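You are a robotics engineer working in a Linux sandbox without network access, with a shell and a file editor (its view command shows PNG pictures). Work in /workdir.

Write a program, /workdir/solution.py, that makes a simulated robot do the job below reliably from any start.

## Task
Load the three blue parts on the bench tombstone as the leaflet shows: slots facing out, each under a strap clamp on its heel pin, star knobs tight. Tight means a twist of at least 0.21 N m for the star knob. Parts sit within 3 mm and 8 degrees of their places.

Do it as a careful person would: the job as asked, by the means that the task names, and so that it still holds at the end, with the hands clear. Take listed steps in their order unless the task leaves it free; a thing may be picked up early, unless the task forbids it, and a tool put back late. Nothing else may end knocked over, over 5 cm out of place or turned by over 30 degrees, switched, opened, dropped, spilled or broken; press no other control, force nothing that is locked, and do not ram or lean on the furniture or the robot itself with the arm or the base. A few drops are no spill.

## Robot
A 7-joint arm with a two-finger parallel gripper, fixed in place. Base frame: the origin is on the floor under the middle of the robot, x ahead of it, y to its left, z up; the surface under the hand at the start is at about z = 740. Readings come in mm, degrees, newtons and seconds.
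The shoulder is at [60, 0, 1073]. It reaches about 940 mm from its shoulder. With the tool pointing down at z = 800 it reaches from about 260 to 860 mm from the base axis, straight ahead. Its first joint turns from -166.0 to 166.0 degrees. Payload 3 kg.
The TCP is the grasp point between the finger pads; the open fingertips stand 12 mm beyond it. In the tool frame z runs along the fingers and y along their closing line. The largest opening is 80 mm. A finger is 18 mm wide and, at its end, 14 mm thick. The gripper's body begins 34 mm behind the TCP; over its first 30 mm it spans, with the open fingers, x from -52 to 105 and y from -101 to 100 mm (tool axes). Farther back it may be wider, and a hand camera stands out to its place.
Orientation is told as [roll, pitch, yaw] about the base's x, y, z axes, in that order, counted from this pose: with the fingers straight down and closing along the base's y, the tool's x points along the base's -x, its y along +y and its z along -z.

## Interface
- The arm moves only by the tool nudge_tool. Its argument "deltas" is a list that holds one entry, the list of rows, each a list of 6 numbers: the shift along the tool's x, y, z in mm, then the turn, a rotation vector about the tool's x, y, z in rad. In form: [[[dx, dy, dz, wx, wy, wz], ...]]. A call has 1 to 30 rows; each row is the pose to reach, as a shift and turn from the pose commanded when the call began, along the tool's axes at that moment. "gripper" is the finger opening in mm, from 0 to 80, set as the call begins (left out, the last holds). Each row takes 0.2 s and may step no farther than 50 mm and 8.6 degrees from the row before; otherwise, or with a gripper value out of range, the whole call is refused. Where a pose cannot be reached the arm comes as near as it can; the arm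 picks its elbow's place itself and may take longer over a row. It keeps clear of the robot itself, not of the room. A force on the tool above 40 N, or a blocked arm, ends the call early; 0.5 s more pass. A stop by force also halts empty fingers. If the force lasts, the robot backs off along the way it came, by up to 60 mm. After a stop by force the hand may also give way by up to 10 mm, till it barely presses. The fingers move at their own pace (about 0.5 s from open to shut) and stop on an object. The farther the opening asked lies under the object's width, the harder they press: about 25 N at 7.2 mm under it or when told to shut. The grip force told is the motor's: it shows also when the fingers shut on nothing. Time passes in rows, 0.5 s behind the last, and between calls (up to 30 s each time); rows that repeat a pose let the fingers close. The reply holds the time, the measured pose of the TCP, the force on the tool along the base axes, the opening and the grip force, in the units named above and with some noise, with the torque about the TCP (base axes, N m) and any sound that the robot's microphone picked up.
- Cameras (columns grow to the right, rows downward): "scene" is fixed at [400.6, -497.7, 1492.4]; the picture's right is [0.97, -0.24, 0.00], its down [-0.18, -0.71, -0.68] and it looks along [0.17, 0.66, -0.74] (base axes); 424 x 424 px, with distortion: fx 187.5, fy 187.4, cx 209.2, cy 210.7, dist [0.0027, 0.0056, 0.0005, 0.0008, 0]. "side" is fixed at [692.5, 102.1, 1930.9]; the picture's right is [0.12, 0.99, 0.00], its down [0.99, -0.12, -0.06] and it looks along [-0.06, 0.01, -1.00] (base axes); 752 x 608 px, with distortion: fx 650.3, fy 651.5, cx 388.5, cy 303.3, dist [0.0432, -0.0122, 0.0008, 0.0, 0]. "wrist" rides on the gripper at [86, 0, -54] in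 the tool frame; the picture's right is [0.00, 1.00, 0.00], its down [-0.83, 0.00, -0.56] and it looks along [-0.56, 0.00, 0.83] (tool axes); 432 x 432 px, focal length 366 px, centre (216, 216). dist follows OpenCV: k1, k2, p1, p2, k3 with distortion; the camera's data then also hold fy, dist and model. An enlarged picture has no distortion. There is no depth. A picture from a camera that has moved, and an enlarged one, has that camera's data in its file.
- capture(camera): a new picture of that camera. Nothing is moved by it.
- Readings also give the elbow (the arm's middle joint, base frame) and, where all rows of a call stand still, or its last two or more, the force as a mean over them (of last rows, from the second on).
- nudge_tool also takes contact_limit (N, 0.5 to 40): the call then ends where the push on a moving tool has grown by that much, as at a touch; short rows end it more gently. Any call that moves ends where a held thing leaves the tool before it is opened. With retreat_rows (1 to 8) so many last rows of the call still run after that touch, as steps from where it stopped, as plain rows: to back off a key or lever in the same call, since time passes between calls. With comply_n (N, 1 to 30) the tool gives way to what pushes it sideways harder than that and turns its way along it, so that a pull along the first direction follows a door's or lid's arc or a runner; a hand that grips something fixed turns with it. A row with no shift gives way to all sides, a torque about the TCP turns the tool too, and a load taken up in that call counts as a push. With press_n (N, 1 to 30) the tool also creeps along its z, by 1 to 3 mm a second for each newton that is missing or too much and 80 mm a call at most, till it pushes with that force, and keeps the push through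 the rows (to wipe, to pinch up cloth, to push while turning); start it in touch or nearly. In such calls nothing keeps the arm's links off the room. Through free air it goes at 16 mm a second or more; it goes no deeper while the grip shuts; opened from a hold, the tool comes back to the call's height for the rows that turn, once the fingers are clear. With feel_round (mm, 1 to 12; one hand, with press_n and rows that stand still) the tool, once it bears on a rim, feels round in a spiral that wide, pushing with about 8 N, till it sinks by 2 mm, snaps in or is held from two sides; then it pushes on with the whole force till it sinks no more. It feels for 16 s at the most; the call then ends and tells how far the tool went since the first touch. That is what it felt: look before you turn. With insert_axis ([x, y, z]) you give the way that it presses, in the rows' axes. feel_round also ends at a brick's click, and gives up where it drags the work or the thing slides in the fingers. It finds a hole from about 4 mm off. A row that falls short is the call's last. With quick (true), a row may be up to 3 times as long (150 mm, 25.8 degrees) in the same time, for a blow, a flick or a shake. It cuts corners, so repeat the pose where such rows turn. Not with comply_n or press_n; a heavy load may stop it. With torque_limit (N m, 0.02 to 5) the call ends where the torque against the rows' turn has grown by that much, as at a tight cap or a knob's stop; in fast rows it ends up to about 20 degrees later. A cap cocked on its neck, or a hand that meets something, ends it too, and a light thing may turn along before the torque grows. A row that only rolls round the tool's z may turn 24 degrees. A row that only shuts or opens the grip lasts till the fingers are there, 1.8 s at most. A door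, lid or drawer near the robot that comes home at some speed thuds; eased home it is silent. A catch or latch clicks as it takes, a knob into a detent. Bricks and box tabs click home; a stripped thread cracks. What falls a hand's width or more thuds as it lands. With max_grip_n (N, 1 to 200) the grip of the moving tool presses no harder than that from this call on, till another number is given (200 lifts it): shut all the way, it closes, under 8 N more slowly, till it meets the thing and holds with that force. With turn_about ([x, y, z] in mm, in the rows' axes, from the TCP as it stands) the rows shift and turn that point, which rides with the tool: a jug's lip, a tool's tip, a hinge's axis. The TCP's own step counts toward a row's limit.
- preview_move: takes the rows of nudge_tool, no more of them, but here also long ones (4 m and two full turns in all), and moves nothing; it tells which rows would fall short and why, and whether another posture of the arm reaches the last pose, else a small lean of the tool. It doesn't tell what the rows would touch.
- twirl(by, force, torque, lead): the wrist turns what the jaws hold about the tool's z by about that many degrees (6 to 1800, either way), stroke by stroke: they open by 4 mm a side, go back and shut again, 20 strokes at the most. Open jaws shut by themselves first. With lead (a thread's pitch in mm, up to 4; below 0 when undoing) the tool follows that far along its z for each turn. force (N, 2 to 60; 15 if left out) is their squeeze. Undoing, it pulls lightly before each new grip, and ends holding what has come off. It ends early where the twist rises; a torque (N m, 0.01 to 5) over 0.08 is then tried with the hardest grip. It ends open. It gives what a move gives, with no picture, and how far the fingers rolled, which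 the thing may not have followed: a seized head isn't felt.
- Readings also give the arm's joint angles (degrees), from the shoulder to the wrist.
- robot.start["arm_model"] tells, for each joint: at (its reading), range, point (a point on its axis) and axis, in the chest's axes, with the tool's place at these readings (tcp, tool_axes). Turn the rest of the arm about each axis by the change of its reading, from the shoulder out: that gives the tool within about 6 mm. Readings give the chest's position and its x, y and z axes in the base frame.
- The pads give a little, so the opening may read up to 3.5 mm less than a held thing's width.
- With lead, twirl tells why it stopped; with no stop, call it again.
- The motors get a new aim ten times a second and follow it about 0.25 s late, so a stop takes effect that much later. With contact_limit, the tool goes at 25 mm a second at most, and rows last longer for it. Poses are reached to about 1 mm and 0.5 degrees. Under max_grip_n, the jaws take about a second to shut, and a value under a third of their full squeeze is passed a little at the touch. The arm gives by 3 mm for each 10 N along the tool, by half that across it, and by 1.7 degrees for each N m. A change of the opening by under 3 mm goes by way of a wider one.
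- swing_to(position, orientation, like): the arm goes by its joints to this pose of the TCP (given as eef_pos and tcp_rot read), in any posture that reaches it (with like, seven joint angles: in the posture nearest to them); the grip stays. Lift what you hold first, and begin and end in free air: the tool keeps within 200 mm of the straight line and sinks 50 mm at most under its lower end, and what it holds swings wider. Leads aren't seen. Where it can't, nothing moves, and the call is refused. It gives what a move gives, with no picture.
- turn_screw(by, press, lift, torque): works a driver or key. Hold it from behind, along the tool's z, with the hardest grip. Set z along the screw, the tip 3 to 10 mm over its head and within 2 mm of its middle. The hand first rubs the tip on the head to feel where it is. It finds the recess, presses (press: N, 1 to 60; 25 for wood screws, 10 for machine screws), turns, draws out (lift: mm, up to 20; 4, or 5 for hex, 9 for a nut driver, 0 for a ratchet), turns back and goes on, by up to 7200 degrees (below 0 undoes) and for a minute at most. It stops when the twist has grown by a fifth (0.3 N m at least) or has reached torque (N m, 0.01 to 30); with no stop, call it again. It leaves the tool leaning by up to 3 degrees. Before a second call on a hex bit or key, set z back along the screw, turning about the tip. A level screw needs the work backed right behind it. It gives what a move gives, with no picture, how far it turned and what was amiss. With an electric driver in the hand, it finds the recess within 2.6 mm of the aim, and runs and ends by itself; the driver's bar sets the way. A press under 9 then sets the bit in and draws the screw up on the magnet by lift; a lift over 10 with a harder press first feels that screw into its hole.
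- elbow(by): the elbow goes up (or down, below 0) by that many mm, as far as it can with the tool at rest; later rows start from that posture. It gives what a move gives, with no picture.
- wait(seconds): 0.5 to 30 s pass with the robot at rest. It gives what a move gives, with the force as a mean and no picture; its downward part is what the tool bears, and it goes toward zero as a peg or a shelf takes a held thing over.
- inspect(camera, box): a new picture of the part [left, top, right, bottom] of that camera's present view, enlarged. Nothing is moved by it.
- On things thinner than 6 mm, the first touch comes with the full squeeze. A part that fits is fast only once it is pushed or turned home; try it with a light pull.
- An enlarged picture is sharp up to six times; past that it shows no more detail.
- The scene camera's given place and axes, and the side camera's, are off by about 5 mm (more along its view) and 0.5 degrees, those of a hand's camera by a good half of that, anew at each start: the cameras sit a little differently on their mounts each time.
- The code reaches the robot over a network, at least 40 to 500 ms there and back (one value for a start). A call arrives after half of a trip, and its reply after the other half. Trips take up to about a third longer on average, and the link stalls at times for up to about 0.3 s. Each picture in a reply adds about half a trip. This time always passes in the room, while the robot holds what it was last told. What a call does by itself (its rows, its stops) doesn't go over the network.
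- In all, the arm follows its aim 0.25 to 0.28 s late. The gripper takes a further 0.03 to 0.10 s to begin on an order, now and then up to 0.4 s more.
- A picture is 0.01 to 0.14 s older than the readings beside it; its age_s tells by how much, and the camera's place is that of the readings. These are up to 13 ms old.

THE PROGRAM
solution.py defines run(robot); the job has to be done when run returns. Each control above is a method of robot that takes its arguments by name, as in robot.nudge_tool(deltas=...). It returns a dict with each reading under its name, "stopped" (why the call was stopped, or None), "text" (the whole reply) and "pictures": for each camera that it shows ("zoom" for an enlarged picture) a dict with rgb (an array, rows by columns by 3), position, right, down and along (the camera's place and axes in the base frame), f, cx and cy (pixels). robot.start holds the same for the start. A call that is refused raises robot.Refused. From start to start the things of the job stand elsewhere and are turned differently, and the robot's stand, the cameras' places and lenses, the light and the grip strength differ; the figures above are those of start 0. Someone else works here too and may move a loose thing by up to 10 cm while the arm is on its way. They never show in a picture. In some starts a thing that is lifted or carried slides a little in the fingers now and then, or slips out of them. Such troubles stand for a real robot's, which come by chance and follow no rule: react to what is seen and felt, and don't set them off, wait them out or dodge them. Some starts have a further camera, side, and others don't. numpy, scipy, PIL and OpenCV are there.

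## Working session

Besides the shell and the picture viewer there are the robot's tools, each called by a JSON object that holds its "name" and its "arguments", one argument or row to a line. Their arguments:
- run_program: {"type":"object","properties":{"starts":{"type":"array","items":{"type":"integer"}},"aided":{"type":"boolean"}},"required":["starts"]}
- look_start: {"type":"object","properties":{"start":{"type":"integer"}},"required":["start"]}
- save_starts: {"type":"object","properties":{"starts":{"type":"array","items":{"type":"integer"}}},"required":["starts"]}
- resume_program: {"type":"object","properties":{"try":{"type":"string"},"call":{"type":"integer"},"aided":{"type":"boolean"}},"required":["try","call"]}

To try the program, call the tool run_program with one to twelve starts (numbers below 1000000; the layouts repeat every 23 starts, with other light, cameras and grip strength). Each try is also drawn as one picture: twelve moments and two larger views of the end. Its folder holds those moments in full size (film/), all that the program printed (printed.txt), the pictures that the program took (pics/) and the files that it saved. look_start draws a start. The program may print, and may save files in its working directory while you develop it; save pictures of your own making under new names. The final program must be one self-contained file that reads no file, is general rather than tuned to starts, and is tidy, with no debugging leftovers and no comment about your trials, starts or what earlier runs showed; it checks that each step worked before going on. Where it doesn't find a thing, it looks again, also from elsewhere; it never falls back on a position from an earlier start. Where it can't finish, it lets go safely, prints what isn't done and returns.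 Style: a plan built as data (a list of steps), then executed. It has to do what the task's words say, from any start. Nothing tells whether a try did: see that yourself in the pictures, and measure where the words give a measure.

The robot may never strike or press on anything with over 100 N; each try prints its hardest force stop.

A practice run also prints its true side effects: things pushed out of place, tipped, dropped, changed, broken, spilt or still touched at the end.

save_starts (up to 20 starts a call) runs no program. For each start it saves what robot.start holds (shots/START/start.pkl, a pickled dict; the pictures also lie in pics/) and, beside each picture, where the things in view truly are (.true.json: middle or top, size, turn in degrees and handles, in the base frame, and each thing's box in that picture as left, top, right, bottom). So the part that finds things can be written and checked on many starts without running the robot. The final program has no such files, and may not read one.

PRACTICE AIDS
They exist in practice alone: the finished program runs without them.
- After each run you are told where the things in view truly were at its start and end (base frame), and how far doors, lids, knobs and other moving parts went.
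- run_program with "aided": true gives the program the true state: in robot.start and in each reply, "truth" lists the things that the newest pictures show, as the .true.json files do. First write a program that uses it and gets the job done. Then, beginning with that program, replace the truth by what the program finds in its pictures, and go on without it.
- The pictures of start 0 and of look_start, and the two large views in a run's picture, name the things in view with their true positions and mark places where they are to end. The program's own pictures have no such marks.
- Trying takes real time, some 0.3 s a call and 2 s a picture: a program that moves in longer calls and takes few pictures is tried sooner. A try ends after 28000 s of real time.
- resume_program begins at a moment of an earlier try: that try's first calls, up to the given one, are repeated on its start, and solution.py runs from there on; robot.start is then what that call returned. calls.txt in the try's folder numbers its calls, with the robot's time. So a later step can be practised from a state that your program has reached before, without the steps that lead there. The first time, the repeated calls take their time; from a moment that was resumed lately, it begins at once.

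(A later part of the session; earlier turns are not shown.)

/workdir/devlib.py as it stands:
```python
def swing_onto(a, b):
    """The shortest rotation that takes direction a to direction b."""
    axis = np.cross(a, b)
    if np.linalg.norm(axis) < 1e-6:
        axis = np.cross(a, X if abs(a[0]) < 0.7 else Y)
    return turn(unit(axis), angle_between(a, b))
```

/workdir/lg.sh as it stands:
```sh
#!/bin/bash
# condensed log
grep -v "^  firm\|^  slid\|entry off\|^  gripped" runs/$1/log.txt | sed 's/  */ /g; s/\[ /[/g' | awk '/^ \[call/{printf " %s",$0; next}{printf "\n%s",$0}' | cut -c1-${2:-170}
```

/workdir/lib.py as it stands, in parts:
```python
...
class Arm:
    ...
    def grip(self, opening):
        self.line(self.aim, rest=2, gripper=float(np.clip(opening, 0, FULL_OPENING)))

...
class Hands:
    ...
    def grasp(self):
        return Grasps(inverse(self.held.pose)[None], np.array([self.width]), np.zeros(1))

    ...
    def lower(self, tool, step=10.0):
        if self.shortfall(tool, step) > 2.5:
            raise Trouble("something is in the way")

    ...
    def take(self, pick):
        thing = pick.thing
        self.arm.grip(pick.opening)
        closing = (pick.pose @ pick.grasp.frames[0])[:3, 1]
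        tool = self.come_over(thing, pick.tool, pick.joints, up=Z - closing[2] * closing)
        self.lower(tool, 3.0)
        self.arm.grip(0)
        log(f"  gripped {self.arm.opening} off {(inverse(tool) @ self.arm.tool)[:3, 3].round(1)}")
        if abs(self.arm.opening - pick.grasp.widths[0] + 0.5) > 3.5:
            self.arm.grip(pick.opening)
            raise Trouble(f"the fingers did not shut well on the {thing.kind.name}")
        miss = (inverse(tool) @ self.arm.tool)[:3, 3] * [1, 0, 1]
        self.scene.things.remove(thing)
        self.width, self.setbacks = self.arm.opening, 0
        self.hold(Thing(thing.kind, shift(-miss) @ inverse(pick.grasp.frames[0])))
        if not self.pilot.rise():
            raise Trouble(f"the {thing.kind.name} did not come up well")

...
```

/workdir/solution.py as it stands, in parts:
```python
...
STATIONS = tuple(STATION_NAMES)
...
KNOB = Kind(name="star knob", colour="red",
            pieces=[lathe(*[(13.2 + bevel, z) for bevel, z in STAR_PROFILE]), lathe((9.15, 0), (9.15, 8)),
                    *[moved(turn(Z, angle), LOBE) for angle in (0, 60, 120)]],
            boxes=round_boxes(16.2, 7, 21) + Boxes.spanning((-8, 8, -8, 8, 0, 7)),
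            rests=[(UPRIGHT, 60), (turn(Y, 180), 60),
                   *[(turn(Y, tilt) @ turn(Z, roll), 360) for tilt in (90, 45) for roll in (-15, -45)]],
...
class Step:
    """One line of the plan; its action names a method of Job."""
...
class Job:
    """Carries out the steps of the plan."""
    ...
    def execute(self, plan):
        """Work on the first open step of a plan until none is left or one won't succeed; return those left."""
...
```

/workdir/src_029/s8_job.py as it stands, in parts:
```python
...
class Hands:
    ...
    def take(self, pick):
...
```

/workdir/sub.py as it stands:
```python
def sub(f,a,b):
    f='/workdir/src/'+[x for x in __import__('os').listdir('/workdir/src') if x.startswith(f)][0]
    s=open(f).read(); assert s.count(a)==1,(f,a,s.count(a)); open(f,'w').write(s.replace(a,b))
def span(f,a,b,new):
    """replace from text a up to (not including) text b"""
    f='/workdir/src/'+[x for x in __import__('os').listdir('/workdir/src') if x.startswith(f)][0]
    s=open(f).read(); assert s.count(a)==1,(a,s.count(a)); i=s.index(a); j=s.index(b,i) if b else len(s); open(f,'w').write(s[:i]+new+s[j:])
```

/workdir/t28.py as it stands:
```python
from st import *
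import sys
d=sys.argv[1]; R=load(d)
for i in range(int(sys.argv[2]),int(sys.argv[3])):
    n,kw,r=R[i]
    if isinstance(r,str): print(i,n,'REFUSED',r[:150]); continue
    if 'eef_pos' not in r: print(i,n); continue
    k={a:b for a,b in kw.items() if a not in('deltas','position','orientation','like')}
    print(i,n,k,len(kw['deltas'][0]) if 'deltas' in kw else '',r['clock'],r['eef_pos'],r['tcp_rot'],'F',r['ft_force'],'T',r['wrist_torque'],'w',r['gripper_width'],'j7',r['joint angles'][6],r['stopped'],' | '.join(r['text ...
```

```bash
cd /workdir && cat src/s6_planner.py
```

```text
# ---------------------------------------------------------------- choosing grasps

@dataclass
class Grasps:
    """Tool poses in a thing's frame, with the thing's width between the fingers and a cost."""
    frames: np.ndarray
    widths: np.ndarray
    costs: np.ndarray

    def __getitem__(self, index):
        return Grasps(self.frames[index], self.widths[index], self.costs[index])

    @staticmethod
    def around(kind, *holds):
        """From rows of (closing axis, width, points with a cost each, how far the tool may stay back from them)."""
        rows = []
        for axis, width, points, backs in holds:
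            first = X if axis[2] else Z
            for closing in (axis, -axis):
                for lean in np.arange(0, 360, 7.5):
                    along = moved(turn(axis, lean), first)
                    rotation = np.c_[np.cross(closing, along), closing, along]
                    rows += [(pose(rotation, point - back * along), width, 0.06 * back + cost)
                             for *point, cost in points for back in backs]
        grasps = Grasps(*(np.array(column) for column in zip(*rows)))
        return grasps[HAND_BODY.at(grasps.frames).gaps(kind.boxes).min(1) > 4]


@dataclass
class Handling:
    """How a kind of thing can be held, and how it can be set down to be taken anew."""
    grasps: Grasps
    symmetries: np.ndarray
    stagings: list      # (way to lie, tilt that it may be let go with)


def part_handling():
    points = [(0, 0, 52 + z, 0.15 * (abs(z) > 40)) for z in (-43, -34, -22, 0, 22, 34, 43)]
    rests = [rest for rest, _ in PART.rests] + [turn(Y, -90), turn(X, -90), turn(X, 180)]
    return Handling(grasps=Grasps.around(PART, (Y, 52, points, (0, 4)), (X, 28, points, (0, 10))),
                    symmetries=np.array([UPRIGHT, shift(0, 0, 104) @ turn(X, 180)]),
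                    stagings=[(rest, 0) for rest in rests])


def pin_handling():
    head = (Y, 17.8, [(0, 0, 25, 0), (0, 0, 20, 0.5)], (0, 4.5, 7))
    off_middle = (Y, 17.8, [(x, 0, 27, 0.8) for x in (-7.5, 7.5)], (0,))
    lengthwise = (Z, 34, [(0, 0, 17, 1)], (5,))
    return Handling(grasps=Grasps.around(PIN, head, off_middle, lengthwise),
                    symmetries=np.array([turn(Z, angle) for angle in range(0, 360, 10)]),
                    stagings=[(rest, 0) for rest, _ in PIN.rests] + [(turn(Y, 90), 25)])


def strap_handling():
    flanks = [(x, 0, 8, 0) for x in (-10, 2, 16, 30)] + [(-24, 0, 6, 0.5)]
    return Handling(grasps=Grasps.around(STRAP, (Y, 26, flanks, (0, 6.5, 9.5)), (Z, 15, flanks[:4], (0, 4))),
                    symmetries=UPRIGHT[None],
                    stagings=[(rest, 0) for rest, _ in STRAP.rests] + [(UPRIGHT, 15), (UPRIGHT, -15)])


def knob_handling():
    across = [(moved(turn(Z, angle), Y), width, [(0, 0, 15.5, cost), (0, 0, 4.5, cost + 0.5)], (0, 3))
              for angle, width, cost in ((0, 32, 0.3), (15, 31, 0), (30, 32, 0.3), (45, 31, 0))]
    lengthwise = (Z, 21, [(0, 0, 10.5, 1)], (0, 4))
    tilted = [(turn(Y, lying) @ turn(Z, roll), tilt) for lying, tilt in ((0, 23), (90, 16)) for roll in (-15, -45)]
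    return Handling(grasps=Grasps.around(KNOB, *across, lengthwise),
                    symmetries=np.array([turn(Z, angle) for angle in range(0, 360, 60)]),
                    stagings=[(rest, 0) for rest, _ in KNOB.rests[:4]] + tilted)


@dataclass
class Pick:
    """One way to take a thing."""
    thing: Thing
    pose: np.ndarray    # the thing's pose, or a twin of it by symmetry
    grasp: Grasps       # one grasp, in that pose's frame
    tool: np.ndarray
    joints: np.ndarray
    opening: float
    cost: float


class Planner:
    """Finds grasps that suit both where a thing lies and where it is to go, if need be by way of a regrasp."""

    # The hand may come askew to a thing that is hemmed in; shutting the fingers then turns it straight.
    APPROACHES = ([(UPRIGHT, 5.0, 0.0), (UPRIGHT, 2.5, 0.8)]
                  + [(turn(axis, angle), 7.0, 3.0) for axis in (Z, X) for angle in (-12, 12)])
    RELEASE_GAP = 4.0
    REGRASP_COST = 3.0
    NO_WAY_ON_COST = 20.0

    def __init__(self, kinematics, scene):
        self.kinematics, self.scene = kinematics, scene
        self.handling = {PART: part_handling(), PIN: pin_handling(), STRAP: strap_handling(), KNOB: knob_handling()}
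        self.failed_picks = []

    def rate(self, kind, poses, grasps, obstacles, gap, skew=UPRIGHT):
        """The cost of each grasp on a thing at each pose (infinite if it can't be), and the postures."""
        tools = poses[:, None] @ grasps.frames @ skew
        lean = angle_between(tools[..., :3, 2], -Z)
        lever = np.cross((poses @ np.r_[kind.middle, 1])[:, None, :3] - tools[..., :3, 3], Z)
        costs = grasps.costs + (lean / 45) ** 2 + 0.02 * np.abs(np.sum(lever * tools[..., :3, 1], -1))
        costs[(lean > 75) | (np.abs(tools[..., 2, 1]) > 0.4)] = np.inf
        postures = np.zeros(costs.shape + (7,))
        for width in np.unique(grasps.widths):
            hand = HAND_BODY.grown(2.5) + fingers(width + 2 * gap)
            chosen = np.isfinite(costs) & (grasps.widths == width)
            above = hand.at(tools[chosen]).corners()[..., 2].min((1, 2)) > TABLE_HEIGHT + 1
            costs[chosen] += np.where(above, 0, np.inf)
            chosen &= np.isfinite(costs)
            room = hand.at(tools[chosen]).gaps(obstacles, 8).min(1)
            costs[chosen] += np.where(room > 1, 0.03 * (8 - room) ** 2, np.inf)
        chosen = np.isfinite(costs)
        if chosen.any():
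            joints, reached = self.kinematics.solve(tools[chosen])
            reached &= self.kinematics.solve(shift(50 * Z) @ tools[chosen], joints)[1]
            room = self.kinematics.link_gaps(joints, obstacles + TABLE.at(self.scene.bench))
            strain = self.kinematics.strain(joints) + 0.1 * np.maximum(20 - room, 0)
            costs[chosen] += np.where(reached & (room > 4), strain, np.inf)
            postures[chosen] = joints
        return costs, postures

    def rate_places(self, kind, station, grasps, without=None, margin=0.0):
        """The poses of a thing at a station, and the costs and postures of each grasp there."""
        poses = self.scene.place_for(kind, station) @ self.handling[kind].symmetries
        if kind is PIN:
            # Where the fingertips would meet the block, the pin is left to slide the last of its way.
            poses = np.concatenate([shift(early * Z) @ poses for early in (2, 7)])
        obstacles = self.scene.obstacles(without, table=False).grown(margin)
        costs, postures = self.rate(kind, poses, grasps, obstacles, self.RELEASE_GAP)
        costs += 0.2 * (poses[:, 2:3, 3] - poses[:, 2, 3].min()) * (kind is PIN)
        if kind is KNOB:
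            # It is turned about the tool's axis, and the last joint needs room for that.
            costs[:, angle_between(grasps.frames[:, :3, 2], -Z) > 5] = np.inf
            costs += 0.02 * np.maximum(postures[..., 6] - self.kinematics.low[6] - 70, 0)
        return poses, costs, postures

    def free_spot(self, without):
        """A place on the table with room all round, away from the edges and at an easy reach."""
        local = np.array([(x, y, 0) for x in range(-300, 200, 20) for y in range(-520, 530, 20)])
        spots = moved(self.scene.bench, local)
        room = self.scene.obstacles(without, table=False).distances(spots + 20 * Z)
        edge = np.min(TABLE.halves[0, :2] - np.abs(local - TABLE.frames[0, :3, 3])[:, :2], 1)
        reach = np.linalg.norm((spots - self.kinematics.shoulder)[:, :2], axis=1)
        strain = np.maximum(np.abs(reach - 530) - 50, 0)
        return spots[np.argmax(np.minimum(room, 160) + 0.5 * np.minimum(edge, 170) - 0.4 * strain)]

    def rate_stagings(self, kind, station, grasps, without=None, height=0.0):
        """Poses to set a thing down in, and the cost of each grasp there with the way on to the station."""
        handling, spot = self.handling[kind], self.free_spot(without)
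        obstacles = self.scene.obstacles(without, table=False)
        if station is not None:
            last = self.rate_places(kind, station, handling.grasps, without)[1].min(0)
            fitting, last = handling.grasps[np.isfinite(last)], last[np.isfinite(last)]
        poses, onward = [], []
        for rest, tilt in handling.stagings:
            yaws = [turn(Z, yaw) for yaw in range(0, 360, 30)]
            poses += [kind.resting(yaw @ turn(Y, tilt) @ rest, spot) for yaw in yaws]
            costs = np.full(len(yaws), self.NO_WAY_ON_COST + angle_between(rest[:3, 2], Z) / 10)
            if station is not None and len(last):
                lying = np.array([kind.resting(yaw @ rest, spot) for yaw in yaws])
                costs = np.minimum(costs, (self.rate(kind, lying, fitting, obstacles, 5)[0] + last).min(1))
            onward.append(costs + self.REGRASP_COST + abs(tilt) / 10 + 0.3 * (rest[2, 2] < 0.9))
        poses = shift(height * Z) @ np.array(poses)
        costs, postures = self.rate(kind, poses, grasps, obstacles, self.RELEASE_GAP)
        return poses, costs + np.concatenate(onward)[:, None] + height / 2, postures

    def picks(self, thing, obstacles):
        """For each grasp, the best way to take a thing with it, or None."""
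        handling = self.handling[thing.kind]
        poses = thing.pose @ handling.symmetries
        picks = [None] * len(handling.grasps.costs)
        for skew, gap, extra in self.APPROACHES:
            if extra > 1 and any(pick and pick.cost < 2.5 for pick in picks):
                break
            costs, postures = self.rate(thing.kind, poses, handling.grasps, obstacles, gap, skew)
            for failed in self.failed_picks:
                apart = inverse(failed) @ poses[:, None] @ handling.grasps.frames @ skew
                costs += 1.5 * ((np.linalg.norm(apart[..., :3, 3], axis=-1) < 10) & (np.trace(apart, 0, -2, -1) > 3.92))
            for index in np.flatnonzero(np.isfinite(costs.min(0))):
                variant = np.argmin(costs[:, index])
                cost, grasp = costs[variant, index] + extra, handling.grasps[[index]]
                if picks[index] is None or cost < picks[index].cost:
                    picks[index] = Pick(thing, poses[variant], grasp, poses[variant] @ grasp.frames[0] @ skew,
                                        postures[variant, index], grasp.widths[0] + 2 * gap, cost)
        return picks

    def best_pick(self, thing, station):
        """The best way to take a thing to a station (or, with none, to a free spot), or None."""
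        picks = self.picks(thing, self.scene.obstacles(thing, table=False))
        grasps = self.handling[thing.kind].grasps[[pick is not None for pick in picks]]
        picks = [pick for pick in picks if pick]
        if not picks:
            return None
        costs = np.array([pick.cost for pick in picks])
        onward = np.full(len(picks), np.inf)
        if station is not None:
            onward = self.rate_places(thing.kind, station, grasps, thing)[1].min(0)
        if (costs + onward).min() > costs.min() + self.REGRASP_COST + 1:
            onward = np.minimum(onward, self.rate_stagings(thing.kind, station, grasps, thing)[1].min(0))
        best = picks[np.argmin(costs + onward)]
        best.cost = (costs + onward).min()
        return best if np.isfinite(best.cost) else None

    def best_place(self, kind, station, grasp):
        """Where a held thing goes next: its pose, the posture, and whether that is the station."""
        options = []
        if station is not None:
            options.append((*self.rate_places(kind, station, grasp, margin=-1.5), True))
        for height, bearable in ((0, self.REGRASP_COST + 2), (4, self.NO_WAY_ON_COST), (12, 1000)):
            if all(option[1].min() > bearable for option in options):
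                options.append((*self.rate_stagings(kind, station, grasp, height=height), False))
        poses, costs, postures, final = min(options, key=lambda option: option[1].min())
        if not np.isfinite(costs.min()):
            raise Trouble(f"no place to set the {kind.name} down as it is held")
        best = np.argmin(costs[:, 0])
        return poses[best], postures[best, 0], final

    def is_free(self, thing, obstacles):
        """Whether a thing can be taken straight and with the hand about upright."""
        handling = self.handling[thing.kind]
        lean = angle_between((thing.pose @ handling.grasps.frames)[:, :3, 2], -Z)
        plain = handling.grasps[lean < 25]
        return np.isfinite(self.rate(thing.kind, thing.pose @ handling.symmetries, plain, obstacles, 5)[0]).any()

    def best_drag(self, thing):
        """A short way to drag a thing free, by its middle or else by its near end, or None."""
        obstacles = self.scene.obstacles(thing, table=False)
        top = thing.points[thing.points[:, 2] > thing.top - 0.5]
        middle = np.r_[thing.middle[:2], thing.top]
        nearest = top[np.argmin(np.linalg.norm(top - self.kinematics.shoulder, axis=1))]
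        for spot, margin in ((middle, 0), (middle, -3), (nearest + 8 * unit(middle - nearest), 0)):
            drag = self.drag_by(thing, spot, obstacles.grown(margin))
            if drag:
                return drag
        return None

    def presses(self, thing, spot, obstacles):
        """The ways to press the shut fingertips on a spot of a thing: flat, or leaning on one edge."""
        ways = [(0, -7), (0, 0), (0, 7)] + [(lean, -9 * np.sign(lean)) for lean in (-25, -15, -7, 7, 15, 25, 40, 52)]
        tools, costs = [], []
        for (lean, aside), yaw in product(ways, range(0, 360, 10)):
            frame = pose(self.scene.bench[:3, :3], spot) @ turn(Z, yaw) @ turn(Y, lean) @ DOWN
            tools.append(frame @ shift(-aside, 0, -FINGERTIP))
            costs.append(0.05 * abs(aside))
        presses = Grasps(inverse(thing.pose) @ np.array(tools), np.zeros(len(tools)), np.array(costs))
        return presses[np.isfinite(self.rate(thing.kind, thing.pose[None], presses, obstacles, 0)[0][0])]

    def drag_by(self, thing, spot, obstacles):
        """The shortest drag by a spot that frees a thing: first tool pose, its posture and last pose; or None."""
        presses, middle = self.presses(thing, spot, obstacles), thing.middle
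        if not len(presses.costs):
            return None
        room = min(thing.boxes.gaps(obstacles).min() - 0.5, 3)
        twists = (0,) if thing.kind is KNOB else (0, -20, 20, -35, 35, -50, 50)
        for length, twist, bearing in product((25, 50, 75, 100, 130, 160, 200, 240), twists, range(0, 360, 10)):
            way = moved(turn(Z, bearing), length * X)
            path = np.array([shift(middle + share * way) @ turn(Z, share * twist) @ shift(-middle) @ thing.pose
                             for share in np.linspace(0, 1, 4 + length // 20)])
            if thing.kind.boxes.at(path).gaps(obstacles, 5).min() < room:
                continue
            if not self.is_free(Thing(thing.kind, path[-1]), obstacles.grown(4)):
                continue
            costs, postures = self.rate(thing.kind, path, presses, obstacles, 0)
            costs = np.where(np.abs(np.diff(postures, axis=0)).max((0, 2)) < 45, costs.max(0), np.inf)
            if np.isfinite(costs.min()):
                best = np.argmin(costs)
                return path[0] @ presses.frames[best], postures[0, best], path[-1] @ presses.frames[best]
        return None
```

```bash
cd /workdir && export OMP_NUM_THREADS=1 OPENBLAS_NUM_THREADS=1; python3 - <<'E'
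from sub import *
sub('s8','''        self.lower(tool, 3.0)
        self.arm.grip(0)
''','''        self.lower(tool, 3.0)
        self.arm.grip(pick.grasp.widths[0] - 2)
        self.arm.grip(0)
''')
E
./lg.sh 029_start126 | grep -n "star knob" | head; cat src/dev.py; cat build.py
```

```text
27: clearing star knob
28: star knob at [610.4 -231.6 750.5] cost 25.5 lean 15 grasp [-0.7 -0.4 18.4]
72:load star knob at the middle station (644 s)  [call 310]
73: star knob at [382.9 400.6 750.5] cost 0.0 lean 0 grasp [0. 0. 15.5]
77:tighten star knob at the middle station (692 s)  [call 335]
81:load star knob at the left station (865 s)  [call 366]
82: star knob at [496.8 -177.6 750.5] cost 0.0 lean 0 grasp [0. 0. 15.5]
87:tighten star knob at the left station (923 s)  [call 396]
91:load star knob at the right station (1095 s)  [call 422]
92: star knob at [397.8 -143.2 750.5] cost 0.2 lean 0 grasp [0. 0. 15.5]


# ==== development only: record every call for offline replay ====
import pickle as _pickle, time as _time
_run = run
_logf = open('log.txt', 'w')
def log(text):
    _logf.write(text and text + '\n'); _logf.flush()
_print = print
def print(*a):
    _print(*a); log('!! ' + ' '.join(map(str, a)))
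class _Recorder:
    def __init__(self, robot):
        self._r = robot; self.start = robot.start; self.Refused = robot.Refused
        self.count = 0
        self._f = open('rec.pkl', 'wb'); self._put(('start', {}, robot.start))
    def _put(self, x):
        _pickle.dump(x, self._f); self._f.flush()
    def __getattr__(self, name):
        def f(**kw):
            self.count += 1
            try: r = getattr(self._r, name)(**kw)
            except self.Refused as e:
                self._put((name, kw, str(e))); raise
            self._put((name, kw, r)); return r
        return f
def run(robot):
    _run(_Recorder(robot))

_attempt, _init = Job.attempt, Job.__init__
_states = {}
def _att(self, step):
    T = lambda t: t and (t.kind.name, t.pose.copy(), t.station, t.tight)
    c = self.eyes.camera; a = self.arm
    _states[a.robot.count] = dict(bench=self.scene.bench, leaflet=(self.scene.leaflet.frames, self.scene.leaflet.halves), things=[T(t) for t in self.scene.things],
        camera=(c.correction, c.bias, c.white), finished=[PLAN.index(s) for s in self.finished if s in PLAN], held=T(self.hands.held), width=self.hands.width,
        reading={k: v for k, v in a.reading.items() if k != 'pictures'}, aim=a.aim, troubled=self.troubled)
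    _pickle.dump(_states, open('states.pkl', 'wb')); log(f'   [call {a.robot.count}]')
    _attempt(self, step)
def _in(self, robot):
    if not RESUME: return _init(self, robot)
    d, n = RESUME
    robot.start = _pickle.load(open(f'/workdir/{d}/rec.pkl', 'rb'))[2]
    _init(self, robot); restore(self, _pickle.load(open(f'/workdir/{d}/states.pkl', 'rb'))[n])
def restore(self, s):
    K = {k.name: k for k in KINDS}; T = lambda t: t and Thing(K[t[0]], *t[1:]); c = self.eyes.camera
    self.scene.bench = s['bench']; self.scene.leaflet = Boxes(*s['leaflet']); self.scene.things = [T(t) for t in s['things']]
    c.correction, c.bias, c.white = s['camera']; self.finished = {PLAN[i] for i in s['finished']}
    self.hands.hold(T(s['held'])); self.hands.width = s['width']; self.arm.note(s['reading']); self.arm.aim = s['aim']; self.troubled = s['troubled']
Job.attempt, Job.__init__ = _att, _in
import sys,glob,os,re
# build.py [dev|final] [extra files...];  RESUME="dir call" in the environment resumes a dev run
parts=sorted(glob.glob('/workdir/src/s[0-9]_*.py'))
s=''.join(open(p).read() for p in parts)
open('/workdir/lib.py','w').write(s+'\ndef log(text): pass\n'+open('/workdir/devlib.py').read())
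clean=''.join(l for l in s.splitlines(True) if not re.match(r'\s*log\(',l))
compile(clean,'final','exec'); open('/workdir/final_preview.py','w').write(clean)
for p in sys.argv[2:]: s+='\n\n'+open(p).read()
if len(sys.argv)>1 and sys.argv[1]=='dev':
    r=os.environ.get('RESUME','').split()
    s+=f'\nRESUME={(r[0],int(r[1])) if r else None}\n'+open('/workdir/src/dev.py').read()
    open('/workdir/solution.py','w').write(s)
if len(sys.argv)>1 and sys.argv[1]=='final': open('/workdir/solution.py','w').write(clean)
```

```bash
cd /workdir && cat > x3.py <<'E'
def run(robot):
    job = Job(robot)
    job.execute([Step("load", KNOB, STATIONS[0])])
E
RESUME="runs/029_start126 310" python3 build.py dev x3.py && tail -50 solution.py | head -12
```

```text
# ==== development only: record every call for offline replay ====
import pickle as _pickle, time as _time
_run = run
_logf = open('log.txt', 'w')
def log(text):
    _logf.write(text and text + '\n'); _logf.flush()
_print = print
def print(*a):
    _print(*a); log('!! ' + ' '.join(map(str, a)))
class _Recorder:
```

{"name": "resume_program", "arguments": {
  "try": "029_start126",
  "call": 310
}}

```text
start 126: the program ran to its end; ended at 691 s after 26 calls; force stops 0; side effects: none; picture: runs/030_start126/film.png
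truly, at the start (base frame, mm): blue part middle [612.0, 301.0, 804.0], turned 99.0 degrees; heel pin middle [423.0, -238.0, 757.0], turned -179.0 degrees; strap clamp middle [477.0, -539.0, 748.0], turned -51.0 degrees; blue part middle [783.0, 192.0, 792.0], turned -107.0 degrees; heel pin middle [734.0, -22.0, 757.0], turned -71.0 degrees; strap clamp middle [532.0, -416.0, 748.0], turned -109.0 degrees; blue part middle [736.0, 375.0, 754.0], turned 4.0 degrees; heel pin middle [812.0, 24.0, 757.0], turned 1.0 degrees; strap clamp middle [734.0, -382.0, 748.0], turned 7.0 degrees; star knob middle [611.0, -232.0, 750.0], turned -127.0 degrees; star knob middle [398.0, -143.0, 750.0], turned 171.0 degrees; star knob middle [496.0, -178.0, 750.0], turned 98.0 degrees
truly, at the end (base frame, mm): blue part middle [585.0, -40.0, 850.0], turned -90.0 degrees; heel pin middle [646.0, -40.0, 889.0], turned -171.0 degrees; strap clamp middle [618.0, -130.0, 910.0], turned -90.0 degrees; blue part middle [586.0, 50.0, 850.0], turned -91.0 degrees; heel pin middle [646.0, -130.0, 889.0], turned 116.0 degrees; strap clamp middle [617.0, -40.0, 910.0], turned -90.0 degrees; blue part middle [586.0, -130.0, 850.0], turned 90.0 degrees; heel pin middle [646.0, 50.0, 889.0], turned 11.0 degrees; strap clamp middle [617.0, 50.0, 910.0], turned -90.0 degrees; star knob middle [616.0, -40.0, 936.0], turned 20.0 degrees; star knob middle [398.0, -143.0, 750.0], turned 171.0 degrees; star knob middle [496.0, -178.0, 750.0], turned 98.0 degrees; leaflet middle [942.0, -198.0, 873.0], turned -89.0 degrees
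```

```bash
cd /workdir && export OMP_NUM_THREADS=1 OPENBLAS_NUM_THREADS=1; python3 t28.py runs/030_start126 9 16 | cut -c1-170; grep -n "widths\[0\] - 2" src/s8_job.py; python3 build.py dev && grep -n "^RESUME" solution.py; grep -c "def run" solution.py
```

```text
9 swing_to {}  664.3 [383.0, 400.5, 786.8] [0.1, 0.0, -135.7] F [0.6, -0.2, -0.2] T [0.0, 0.02, -0.04] w 41.0 j7 -169.4 None 
10 nudge_tool {'contact_limit': 5.0} 11 667.1 [381.9, 401.4, 754.7] [0.0, 0.0, -135.7] F [0.0, 0.6, 0.1] T [0.02, 0.02, 0.01] w 41.0 j7 -168.3 None 
11 nudge_tool {'gripper': 29.0} 3 668.5 [381.9, 401.4, 754.8] [0.0, 0.0, -135.7] F [-0.5, 0.2, 0.9] T [-0.02, 0.05, -0.02] w 30.9 j7 -168.3 None chest axes: [[1.0, 0.0, 0
12 nudge_tool {'gripper': 0.0} 3 669.8 [381.9, 401.4, 754.8] [0.0, 0.0, -135.7] F [0.6, 0.1, 0.5] T [0.01, -0.01, -0.04] w 30.6 j7 -168.3 None chest axes: [[1.0, 0.0, 0.0
13 nudge_tool {} 9 672.2 [384.0, 402.4, 885.5] [0.0, 0.0, -135.7] F [0.5, -0.1, -0.3] T [-0.04, 0.01, 0.0] w 30.6 j7 -170.7 None 
14 swing_to {}  673.5 [384.3, 402.0, 1004.3] [0.0, -0.1, -135.7] F [0.5, -0.5, -1.1] T [-0.02, 0.0, 0.0] w 30.6 j7 -173.3 None 
15 swing_to {}  675.7 [616.1, -40.5, 970.7] [0.1, -0.1, 165.1] F [-0.9, 0.7, -0.2] T [0.02, 0.01, -0.03] w 30.5 j7 -169.4 None 
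53:        self.arm.grip(pick.grasp.widths[0] - 2)
1994:RESUME=None
2
```

{"name": "run_program", "arguments": {
  "starts": [141,142,143,145,149,150,151,154,155,156,159,160]
}}

```text
start 141: the program ran to its end; ended at 1261 s after 457 calls; force stops 0; side effects: none; picture: runs/031_start141/film.png
truly, at the start (base frame, mm): blue part middle [666.0, 388.0, 792.0], turned 1.0 degrees; heel pin middle [497.0, -427.0, 757.0], turned -110.0 degrees; strap clamp middle [688.0, -345.0, 748.0], turned 48.0 degrees; blue part middle [650.0, 203.0, 792.0], turned 5.0 degrees; heel pin middle [526.0, -159.0, 757.0], turned 118.0 degrees; strap clamp middle [459.0, -28.0, 748.0], turned 34.0 degrees; blue part middle [478.0, 299.0, 766.0], turned -76.0 degrees; heel pin middle [767.0, 55.0, 757.0], turned -63.0 degrees; strap clamp middle [735.0, -461.0, 748.0], turned 80.0 degrees; star knob middle [782.0, -244.0, 750.0], turned 122.0 degrees; star knob middle [499.0, -224.0, 750.0], turned 97.0 degrees; star knob middle [611.0, -184.0, 750.0], turned -133.0 degrees
truly, at the end (base frame, mm): blue part middle [636.0, 10.0, 850.0], turned -90.0 degrees; heel pin middle [696.0, 10.0, 889.0], turned -42.0 degrees; strap clamp middle [667.0, 10.0, 910.0], turned -90.0 degrees; blue part middle [636.0, 100.0, 850.0], turned -90.0 degrees; heel pin middle [696.0, 100.0, 889.0], turned -75.0 degrees; strap clamp middle [667.0, 100.0, 910.0], turned -90.0 degrees; blue part middle [635.0, -80.0, 850.0], turned 90.0 degrees; heel pin middle [696.0, -80.0, 889.0], turned -91.0 degrees; strap clamp middle [667.0, -80.0, 910.0], turned -90.0 degrees; star knob middle [666.0, 100.0, 928.0], turned 74.0 degrees; star knob middle [666.0, 10.0, 928.0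], turned 135.0 degrees; star knob middle [666.0, -80.0, 928.0], turned -107.0 degrees
load blue part at the right station: the blue part is not where it was
The tombstone is loaded and the knobs are tight.

start 142: the program ran to its end; ended at 1583 s after 531 calls; force stops 0; side effects: none; picture: runs/031_start142/film.png
truly, at the start (base frame, mm): blue part middle [753.0, 539.0, 766.0], turned 80.0 degrees; heel pin middle [744.0, -93.0, 757.0], turned -112.0 degrees; strap clamp middle [534.0, 151.0, 748.0], turned -25.0 degrees; blue part middle [514.0, 238.0, 792.0], turned -55.0 degrees; heel pin middle [773.0, -284.0, 757.0], turned 163.0 degrees; strap clamp middle [496.0, 21.0, 748.0], turned 147.0 degrees; blue part middle [828.0, 369.0, 792.0], turned 33.0 degrees; heel pin middle [814.0, 61.0, 757.0], turned 30.0 degrees; strap clamp middle [495.0, -316.0, 748.0], turned -26.0 degrees; star knob middle [814.0, -189.0, 750.0], turned 120.0 degrees; star knob middle [795.0, 1.0, 750.0], turned 51.0 degrees; star knob middle [705.0, -160.0, 750.0], turned 52.0 degrees
truly, at the end (base frame, mm): blue part middle [636.0, 20.0, 850.0], turned 90.0 degrees; heel pin middle [696.0, 20.0, 889.0], turned -34.0 degrees; strap clamp middle [667.0, 20.0, 910.0], turned -90.0 degrees; blue part middle [635.0, 110.0, 850.0], turned -90.0 degrees; heel pin middle [696.0, 110.0, 889.0], turned 99.0 degrees; strap clamp middle [668.0, 200.0, 910.0], turned -90.0 degrees; blue part middle [636.0, 200.0, 850.0], turned -90.0 degrees; heel pin middle [696.0, 200.0, 889.0], turned -24.0 degrees; strap clamp middle [666.0, 110.0, 910.0], turned -90.0 degrees; star knob middle [666.0, 110.0, 928.0], turned -100.0 degrees; star knob middle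 [666.0, 20.0, 928.0], turned 139.0 degrees; star knob middle [666.0, 200.0, 928.0], turned -101.0 degrees
The tombstone is loaded and the knobs are tight.

start 143: the program ran to its end; ended at 1355 s after 497 calls; force stops 0; side effects: none; picture: runs/031_start143/film.png
truly, at the start (base frame, mm): blue part middle [504.0, 333.0, 792.0], turned -63.0 degrees; heel pin middle [628.0, -245.0, 757.0], turned 104.0 degrees; strap clamp middle [709.0, -472.0, 748.0], turned -24.0 degrees; blue part middle [534.0, 122.0, 792.0], turned -47.0 degrees; heel pin middle [692.0, -138.0, 757.0], turned -175.0 degrees; strap clamp middle [658.0, -298.0, 748.0], turned 105.0 degrees; blue part middle [582.0, 300.0, 792.0], turned -179.0 degrees; heel pin middle [735.0, -275.0, 757.0], turned -7.0 degrees; strap clamp middle [790.0, -75.0, 748.0], turned 163.0 degrees; star knob middle [407.0, -170.0, 750.0], turned -55.0 degrees; star knob middle [627.0, -425.0, 750.0], turned -12.0 degrees; star knob middle [772.0, -164.0, 750.0], turned -6.0 degrees
truly, at the end (base frame, mm): blue part middle [636.0, 60.0, 850.0], turned -90.0 degrees; heel pin middle [696.0, 150.0, 889.0], turned 108.0 degrees; strap clamp middle [667.0, 150.0, 910.0], turned -89.0 degrees; blue part middle [635.0, -30.0, 850.0], turned -90.0 degrees; heel pin middle [696.0, -30.0, 889.0], turned -96.0 degrees; strap clamp middle [668.0, 61.0, 910.0], turned -90.0 degrees; blue part middle [636.0, 150.0, 850.0], turned -90.0 degrees; heel pin middle [696.0, 60.0, 889.0], turned 64.0 degrees; strap clamp middle [666.0, -30.0, 910.0], turned -90.0 degrees; star knob middle [666.0, 150.0, 928.0], turned 141.0 degrees; star knob middle [666.0, 60.0, 928.0], turned 80.0 degrees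; star knob middle [666.0, -30.0, 928.0], turned -36.0 degrees
The tombstone is loaded and the knobs are tight.

start 145: the program ran to its end; ended at 1583 s after 574 calls; force stops 0; side effects: none; picture: runs/031_start145/film.png
truly, at the start (base frame, mm): blue part middle [680.0, 261.0, 804.0], turned -18.0 degrees; heel pin middle [613.0, -533.0, 757.0], turned 25.0 degrees; strap clamp middle [703.0, -390.0, 748.0], turned 47.0 degrees; blue part middle [518.0, 40.0, 792.0], turned -138.0 degrees; heel pin middle [810.0, -236.0, 757.0], turned -142.0 degrees; strap clamp middle [449.0, -177.0, 748.0], turned 22.0 degrees; blue part middle [805.0, 95.0, 792.0], turned 144.0 degrees; heel pin middle [675.0, -553.0, 757.0], turned -118.0 degrees; strap clamp middle [790.0, -465.0, 748.0], turned -83.0 degrees; star knob middle [539.0, -384.0, 750.0], turned 52.0 degrees; star knob middle [645.0, -480.0, 750.0], turned -78.0 degrees; star knob middle [802.0, -403.0, 750.0], turned 89.0 degrees
truly, at the end (base frame, mm): blue part middle [635.0, -130.0, 850.0], turned -90.0 degrees; heel pin middle [696.0, -40.0, 889.0], turned 32.0 degrees; strap clamp middle [666.0, -39.0, 910.0], turned -90.0 degrees; blue part middle [635.0, 50.0, 850.0], turned -90.0 degrees; heel pin middle [696.0, -130.0, 889.0], turned -20.0 degrees; strap clamp middle [667.0, 50.0, 910.0], turned -90.0 degrees; blue part middle [636.0, -40.0, 850.0], turned -90.0 degrees; heel pin middle [696.0, 50.0, 889.0], turned 48.0 degrees; strap clamp middle [668.0, -130.0, 910.0], turned -90.0 degrees; star knob middle [666.0, -40.0, 928.0], turned 132.0 degrees; star knob middle [666.0, 50.0, 928.0], turned 130.0 degrees; star knob middle [666.0, -130.0, 928.0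], turned 10.0 degrees
load strap clamp at the middle station: the strap clamp did not come up well
The tombstone is loaded and the knobs are tight.

start 149: the program ran to its end; ended at 1660 s after 634 calls; force stops 0; side effects: none; picture: runs/031_start149/film.png
truly, at the start (base frame, mm): blue part middle [612.0, 301.0, 804.0], turned 99.0 degrees; heel pin middle [423.0, -238.0, 757.0], turned -179.0 degrees; strap clamp middle [477.0, -539.0, 748.0], turned -51.0 degrees; blue part middle [783.0, 192.0, 792.0], turned -107.0 degrees; heel pin middle [734.0, -22.0, 757.0], turned -71.0 degrees; strap clamp middle [532.0, -416.0, 748.0], turned -109.0 degrees; blue part middle [736.0, 375.0, 754.0], turned 4.0 degrees; heel pin middle [812.0, 24.0, 757.0], turned 1.0 degrees; strap clamp middle [734.0, -382.0, 748.0], turned 7.0 degrees; star knob middle [611.0, -232.0, 750.0], turned -127.0 degrees; star knob middle [398.0, -143.0, 750.0], turned 171.0 degrees; star knob middle [496.0, -178.0, 750.0], turned 98.0 degrees
truly, at the end (base frame, mm): blue part middle [586.0, -40.0, 850.0], turned -91.0 degrees; heel pin middle [646.0, -40.0, 889.0], turned 108.0 degrees; strap clamp middle [618.0, -40.0, 910.0], turned -90.0 degrees; blue part middle [586.0, -130.0, 850.0], turned -90.0 degrees; heel pin middle [646.0, -130.0, 889.0], turned -80.0 degrees; strap clamp middle [617.0, -130.0, 910.0], turned -90.0 degrees; blue part middle [586.0, 50.0, 850.0], turned 90.0 degrees; heel pin middle [646.0, 50.0, 889.0], turned 86.0 degrees; strap clamp middle [617.0, 50.0, 910.0], turned -90.0 degrees; star knob middle [616.0, -40.0, 928.0], turned 127.0 degrees; star knob middle [616.0, -130.0, 928.0], turned -114.0 degrees; star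 knob middle [616.0, 50.0, 928.0], turned -116.0 degrees
load blue part at the left station: the blue part slipped out
load blue part at the right station: the blue part did not come up well
load star knob at the right station: the arm was stopped on its way (the held thing left the tool; the commanded pose is now the measured one)
The tombstone is loaded and the knobs are tight.

start 150: the program ran to its end; ended at 1418 s after 514 calls; force stops 0; side effects: none; picture: runs/031_start150/film.png
truly, at the start (base frame, mm): blue part middle [663.0, -280.0, 792.0], turned 143.0 degrees; heel pin middle [412.0, -278.0, 749.0], turned 18.0 degrees; strap clamp middle [221.0, -687.0, 748.0], turned 131.0 degrees; blue part middle [565.0, -145.0, 792.0], turned 6.0 degrees; heel pin middle [97.0, -765.0, 757.0], turned -166.0 degrees; strap clamp middle [320.0, -292.0, 748.0], turned 167.0 degrees; blue part middle [812.0, -280.0, 804.0], turned -92.0 degrees; heel pin middle [207.0, -593.0, 757.0], turned 148.0 degrees; strap clamp middle [537.0, -577.0, 748.0], turned 105.0 degrees; star knob middle [329.0, -811.0, 750.0], turned -141.0 degrees; star knob middle [174.0, -767.0, 750.0], turned 127.0 degrees; star knob middle [335.0, -646.0, 750.0], turned -159.0 degrees
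truly, at the end (base frame, mm): blue part middle [428.0, -470.0, 850.0], turned -134.0 degrees; heel pin middle [471.0, -513.0, 889.0], turned 140.0 degrees; strap clamp middle [578.0, -365.0, 910.0], turned -135.0 degrees; blue part middle [492.0, -407.0, 850.0], turned -135.0 degrees; heel pin middle [598.0, -386.0, 889.0], turned -176.0 degrees; strap clamp middle [513.0, -429.0, 910.0], turned -135.0 degrees; blue part middle [555.0, -343.0, 850.0], turned -135.0 degrees; heel pin middle [535.0, -449.0, 889.0], turned 176.0 degrees; strap clamp middle [450.0, -492.0, 910.0], turned -135.0 degrees; star knob middle [450.0, -492.0, 928.0], turned -154.0 degrees; star knob middle [514.0, -428.0, 928.0], turned -33.0 degrees; star knob middle [577.0, -365.0, 928.0], turned -93.0 degrees
The tombstone is loaded and the knobs are tight.

start 151: the program ran to its end; ended at 1334 s after 485 calls; force stops 0; side effects: none; picture: runs/031_start151/film.png
truly, at the start (base frame, mm): blue part middle [535.0, 434.0, 792.0], turned -153.0 degrees; heel pin middle [716.0, -54.0, 757.0], turned -128.0 degrees; strap clamp middle [665.0, -235.0, 748.0], turned -45.0 degrees; blue part middle [576.0, 322.0, 804.0], turned -110.0 degrees; heel pin middle [749.0, 46.0, 749.0], turned 87.0 degrees; strap clamp middle [399.0, -60.0, 748.0], turned -175.0 degrees; blue part middle [814.0, 356.0, 754.0], turned -69.0 degrees; heel pin middle [789.0, -301.0, 757.0], turned -19.0 degrees; strap clamp middle [683.0, -351.0, 748.0], turned -96.0 degrees; star knob middle [560.0, -385.0, 750.0], turned 103.0 degrees; star knob middle [703.0, -425.0, 750.0], turned -137.0 degrees; star knob middle [629.0, -425.0, 750.0], turned 152.0 degrees
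truly, at the end (base frame, mm): blue part middle [586.0, 60.0, 850.0], turned -90.0 degrees; heel pin middle [646.0, 60.0, 889.0], turned -140.0 degrees; strap clamp middle [616.0, 150.0, 910.0], turned -90.0 degrees; blue part middle [586.0, 150.0, 850.0], turned -90.0 degrees; heel pin middle [646.0, -30.0, 889.0], turned -152.0 degrees; strap clamp middle [617.0, -30.0, 910.0], turned -90.0 degrees; blue part middle [586.0, -30.0, 850.0], turned 90.0 degrees; heel pin middle [646.0, 150.0, 889.0], turned 166.0 degrees; strap clamp middle [617.0, 60.0, 910.0], turned -90.0 degrees; star knob middle [616.0, 60.0, 928.0], turned -173.0 degrees; star knob middle [616.0, 150.0, 928.0], turned -54.0 degrees; star knob middle [616.0, -30.0, 928.0], turned -113.0 degrees
load heel pin at the middle station: the heel pin is not where it was
The tombstone is loaded and the knobs are tight.

start 154: the program ran to its end; ended at 1461 s after 461 calls; force stops 0; side effects: none; picture: runs/031_start154/film.png
truly, at the start (base frame, mm): blue part middle [671.0, 406.0, 804.0], turned -66.0 degrees; heel pin middle [703.0, -211.0, 757.0], turned -83.0 degrees; strap clamp middle [419.0, -151.0, 748.0], turned -46.0 degrees; blue part middle [781.0, 310.0, 792.0], turned 135.0 degrees; heel pin middle [722.0, 18.0, 757.0], turned -178.0 degrees; strap clamp middle [730.0, -390.0, 748.0], turned -98.0 degrees; blue part middle [794.0, 122.0, 792.0], turned 125.0 degrees; heel pin middle [698.0, -270.0, 757.0], turned -149.0 degrees; strap clamp middle [533.0, -213.0, 748.0], turned -153.0 degrees; star knob middle [472.0, 70.0, 750.0], turned -135.0 degrees; star knob middle [596.0, -365.0, 750.0], turned -11.0 degrees; star knob middle [470.0, -393.0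, 750.0], turned -165.0 degrees
truly, at the end (base frame, mm): blue part middle [586.0, 110.0, 850.0], turned -90.0 degrees; heel pin middle [646.0, 110.0, 889.0], turned -138.0 degrees; strap clamp middle [616.0, 109.0, 910.0], turned -90.0 degrees; blue part middle [585.0, 20.0, 850.0], turned -90.0 degrees; heel pin middle [646.0, 20.0, 889.0], turned -180.0 degrees; strap clamp middle [617.0, 20.0, 910.0], turned -90.0 degrees; blue part middle [586.0, 200.0, 850.0], turned -90.0 degrees; heel pin middle [646.0, 200.0, 889.0], turned 169.0 degrees; strap clamp middle [617.0, 199.0, 910.0], turned -90.0 degrees; star knob middle [616.0, 20.0, 928.0], turned -51.0 degrees; star knob middle [616.0, 110.0, 928.0], turned 67.0 degrees; star knob middle [616.0, 200.0, 928.0], turned 66.0 degrees
load heel pin at the right station: the heel pin is not where it was
The tombstone is loaded and the knobs are tight.

start 155: the program ran to its end; ended at 1422 s after 471 calls; force stops 0; side effects: none; picture: runs/031_start155/film.png
truly, at the start (base frame, mm): blue part middle [706.0, 250.0, 804.0], turned 54.0 degrees; heel pin middle [636.0, -247.0, 757.0], turned -15.0 degrees; strap clamp middle [706.0, -477.0, 748.0], turned 172.0 degrees; blue part middle [512.0, 131.0, 754.0], turned 130.0 degrees; heel pin middle [764.0, -157.0, 757.0], turned 161.0 degrees; strap clamp middle [505.0, -405.0, 748.0], turned -72.0 degrees; blue part middle [793.0, 121.0, 792.0], turned 91.0 degrees; heel pin middle [615.0, -307.0, 757.0], turned -135.0 degrees; strap clamp middle [811.0, -248.0, 748.0], turned 60.0 degrees; star knob middle [840.0, -63.0, 750.0], turned 74.0 degrees; star knob middle [666.0, -369.0, 750.0], turned 161.0 degrees; star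 knob middle [528.0, -192.0, 750.0], turned 93.0 degrees
truly, at the end (base frame, mm): blue part middle [636.0, -40.0, 850.0], turned -90.0 degrees; heel pin middle [696.0, 50.0, 889.0], turned -84.0 degrees; strap clamp middle [666.0, -130.0, 910.0], turned -90.0 degrees; blue part middle [636.0, -130.0, 850.0], turned -91.0 degrees; heel pin middle [696.0, -130.0, 889.0], turned 121.0 degrees; strap clamp middle [667.0, -40.0, 910.0], turned -90.0 degrees; blue part middle [635.0, 50.0, 850.0], turned -90.0 degrees; heel pin middle [696.0, -40.0, 889.0], turned 167.0 degrees; strap clamp middle [667.0, 50.0, 910.0], turned -90.0 degrees; star knob middle [666.0, -130.0, 928.0], turned -169.0 degrees; star knob middle [666.0, 50.0, 928.0], turned -48.0 degrees; star knob middle [666.0, -40.0, 928.0], turned -163.0 degrees
load star knob at the left station: the star knob is not where it was
The tombstone is loaded and the knobs are tight.

start 156: the program ran to its end; ended at 1216 s after 428 calls; force stops 0; side effects: none; picture: runs/031_start156/film.png
truly, at the start (base frame, mm): blue part middle [656.0, 274.0, 792.0], turned -152.0 degrees; heel pin middle [722.0, -123.0, 757.0], turned -52.0 degrees; strap clamp middle [682.0, -241.0, 748.0], turned -7.0 degrees; blue part middle [756.0, 295.0, 792.0], turned 12.0 degrees; heel pin middle [431.0, 128.0, 757.0], turned -6.0 degrees; strap clamp middle [385.0, -86.0, 748.0], turned -15.0 degrees; blue part middle [675.0, 450.0, 792.0], turned -9.0 degrees; heel pin middle [536.0, -227.0, 757.0], turned -9.0 degrees; strap clamp middle [688.0, -466.0, 748.0], turned 90.0 degrees; star knob middle [560.0, -346.0, 750.0], turned -21.0 degrees; star knob middle [456.0, -83.0, 750.0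], turned -31.0 degrees; star knob middle [636.0, -403.0, 750.0], turned 122.0 degrees
truly, at the end (base frame, mm): blue part middle [585.0, 60.0, 850.0], turned -90.0 degrees; heel pin middle [646.0, -30.0, 889.0], turned -158.0 degrees; strap clamp middle [617.0, 150.0, 910.0], turned -89.0 degrees; blue part middle [585.0, 150.0, 850.0], turned -90.0 degrees; heel pin middle [646.0, 150.0, 889.0], turned 136.0 degrees; strap clamp middle [616.0, -30.0, 910.0], turned -90.0 degrees; blue part middle [585.0, -30.0, 850.0], turned -90.0 degrees; heel pin middle [646.0, 60.0, 889.0], turned -59.0 degrees; strap clamp middle [618.0, 60.0, 910.0], turned -90.0 degrees; star knob middle [616.0, 60.0, 928.0], turned 16.0 degrees; star knob middle [616.0, -30.0, 928.0], turned 15.0 degrees; star knob middle [616.0, 150.0, 928.0], turned -104.0 degrees
The tombstone is loaded and the knobs are tight.

start 159: the program ran to its end; ended at 1500 s after 555 calls; force stops 1, the hardest at 40 N; side effects: none; picture: runs/031_start159/film.png
truly, at the start (base frame, mm): blue part middle [449.0, 446.0, 766.0], turned 18.0 degrees; heel pin middle [772.0, 149.0, 757.0], turned 117.0 degrees; strap clamp middle [652.0, -184.0, 748.0], turned 86.0 degrees; blue part middle [630.0, 361.0, 775.0], turned -162.0 degrees; heel pin middle [508.0, 2.0, 757.0], turned -5.0 degrees; strap clamp middle [449.0, -77.0, 748.0], turned 6.0 degrees; blue part middle [761.0, 398.0, 792.0], turned 93.0 degrees; heel pin middle [602.0, -135.0, 757.0], turned -6.0 degrees; strap clamp middle [628.0, -334.0, 748.0], turned 24.0 degrees; star knob middle [786.0, -52.0, 750.0], turned -180.0 degrees; star knob middle [805.0, -277.0, 750.0], turned -155.0 degrees; star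 knob middle [746.0, -128.0, 750.0], turned 118.0 degrees
truly, at the end (base frame, mm): blue part middle [586.0, 250.0, 850.0], turned 90.0 degrees; heel pin middle [646.0, 250.0, 889.0], turned -59.0 degrees; strap clamp middle [618.0, 70.0, 910.0], turned -90.0 degrees; blue part middle [585.0, 70.0, 850.0], turned -91.0 degrees; heel pin middle [646.0, 70.0, 889.0], turned 17.0 degrees; strap clamp middle [617.0, 249.0, 910.0], turned -90.0 degrees; blue part middle [585.0, 160.0, 850.0], turned -90.0 degrees; heel pin middle [646.0, 160.0, 889.0], turned -134.0 degrees; strap clamp middle [617.0, 160.0, 910.0], turned -90.0 degrees; star knob middle [616.0, 250.0, 928.0], turned -58.0 degrees; star knob middle [616.0, 70.0, 928.0], turned -60.0 degrees; star knob middle [616.0, 160.0, 928.0], turned -55.0 degrees
load blue part at the left station: the blue part is not where it was
load heel pin at the right station: something is in the way
The tombstone is loaded and the knobs are tight.

start 160: the program ran to its end; ended at 1551 s after 501 calls; force stops 0; side effects: none; picture: runs/031_start160/film.png
truly, at the start (base frame, mm): blue part middle [607.0, 419.0, 754.0], turned 155.0 degrees; heel pin middle [447.0, -175.0, 757.0], turned 158.0 degrees; strap clamp middle [346.0, -276.0, 748.0], turned 22.0 degrees; blue part middle [534.0, 373.0, 754.0], turned 0.0 degrees; heel pin middle [484.0, -48.0, 757.0], turned -143.0 degrees; strap clamp middle [453.0, -356.0, 748.0], turned 170.0 degrees; blue part middle [741.0, 130.0, 792.0], turned 131.0 degrees; heel pin middle [476.0, -265.0, 749.0], turned 89.0 degrees; strap clamp middle [617.0, -563.0, 748.0], turned 40.0 degrees; star knob middle [674.0, -370.0, 750.0], turned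 -121.0 degrees; star knob middle [779.0, -469.0, 750.0], turned -125.0 degrees; star knob middle [504.0, -375.0, 750.0], turned 91.0 degrees
truly, at the end (base frame, mm): blue part middle [586.0, -130.0, 850.0], turned 90.0 degrees; heel pin middle [646.0, -40.0, 889.0], turned 60.0 degrees; strap clamp middle [617.0, -40.0, 910.0], turned -90.0 degrees; blue part middle [586.0, 50.0, 850.0], turned 90.0 degrees; heel pin middle [646.0, 50.0, 889.0], turned -5.0 degrees; strap clamp middle [617.0, -131.0, 910.0], turned -90.0 degrees; blue part middle [586.0, -40.0, 850.0], turned -90.0 degrees; heel pin middle [646.0, -130.0, 889.0], turned 118.0 degrees; strap clamp middle [617.0, 50.0, 910.0], turned -90.0 degrees; star knob middle [616.0, -40.0, 928.0], turned -45.0 degrees; star knob middle [616.0, -130.0, 928.0], turned -168.0 degrees; star knob middle [616.0, 50.0, 928.0], turned -103.0 degrees
The tombstone is loaded and the knobs are tight.
```

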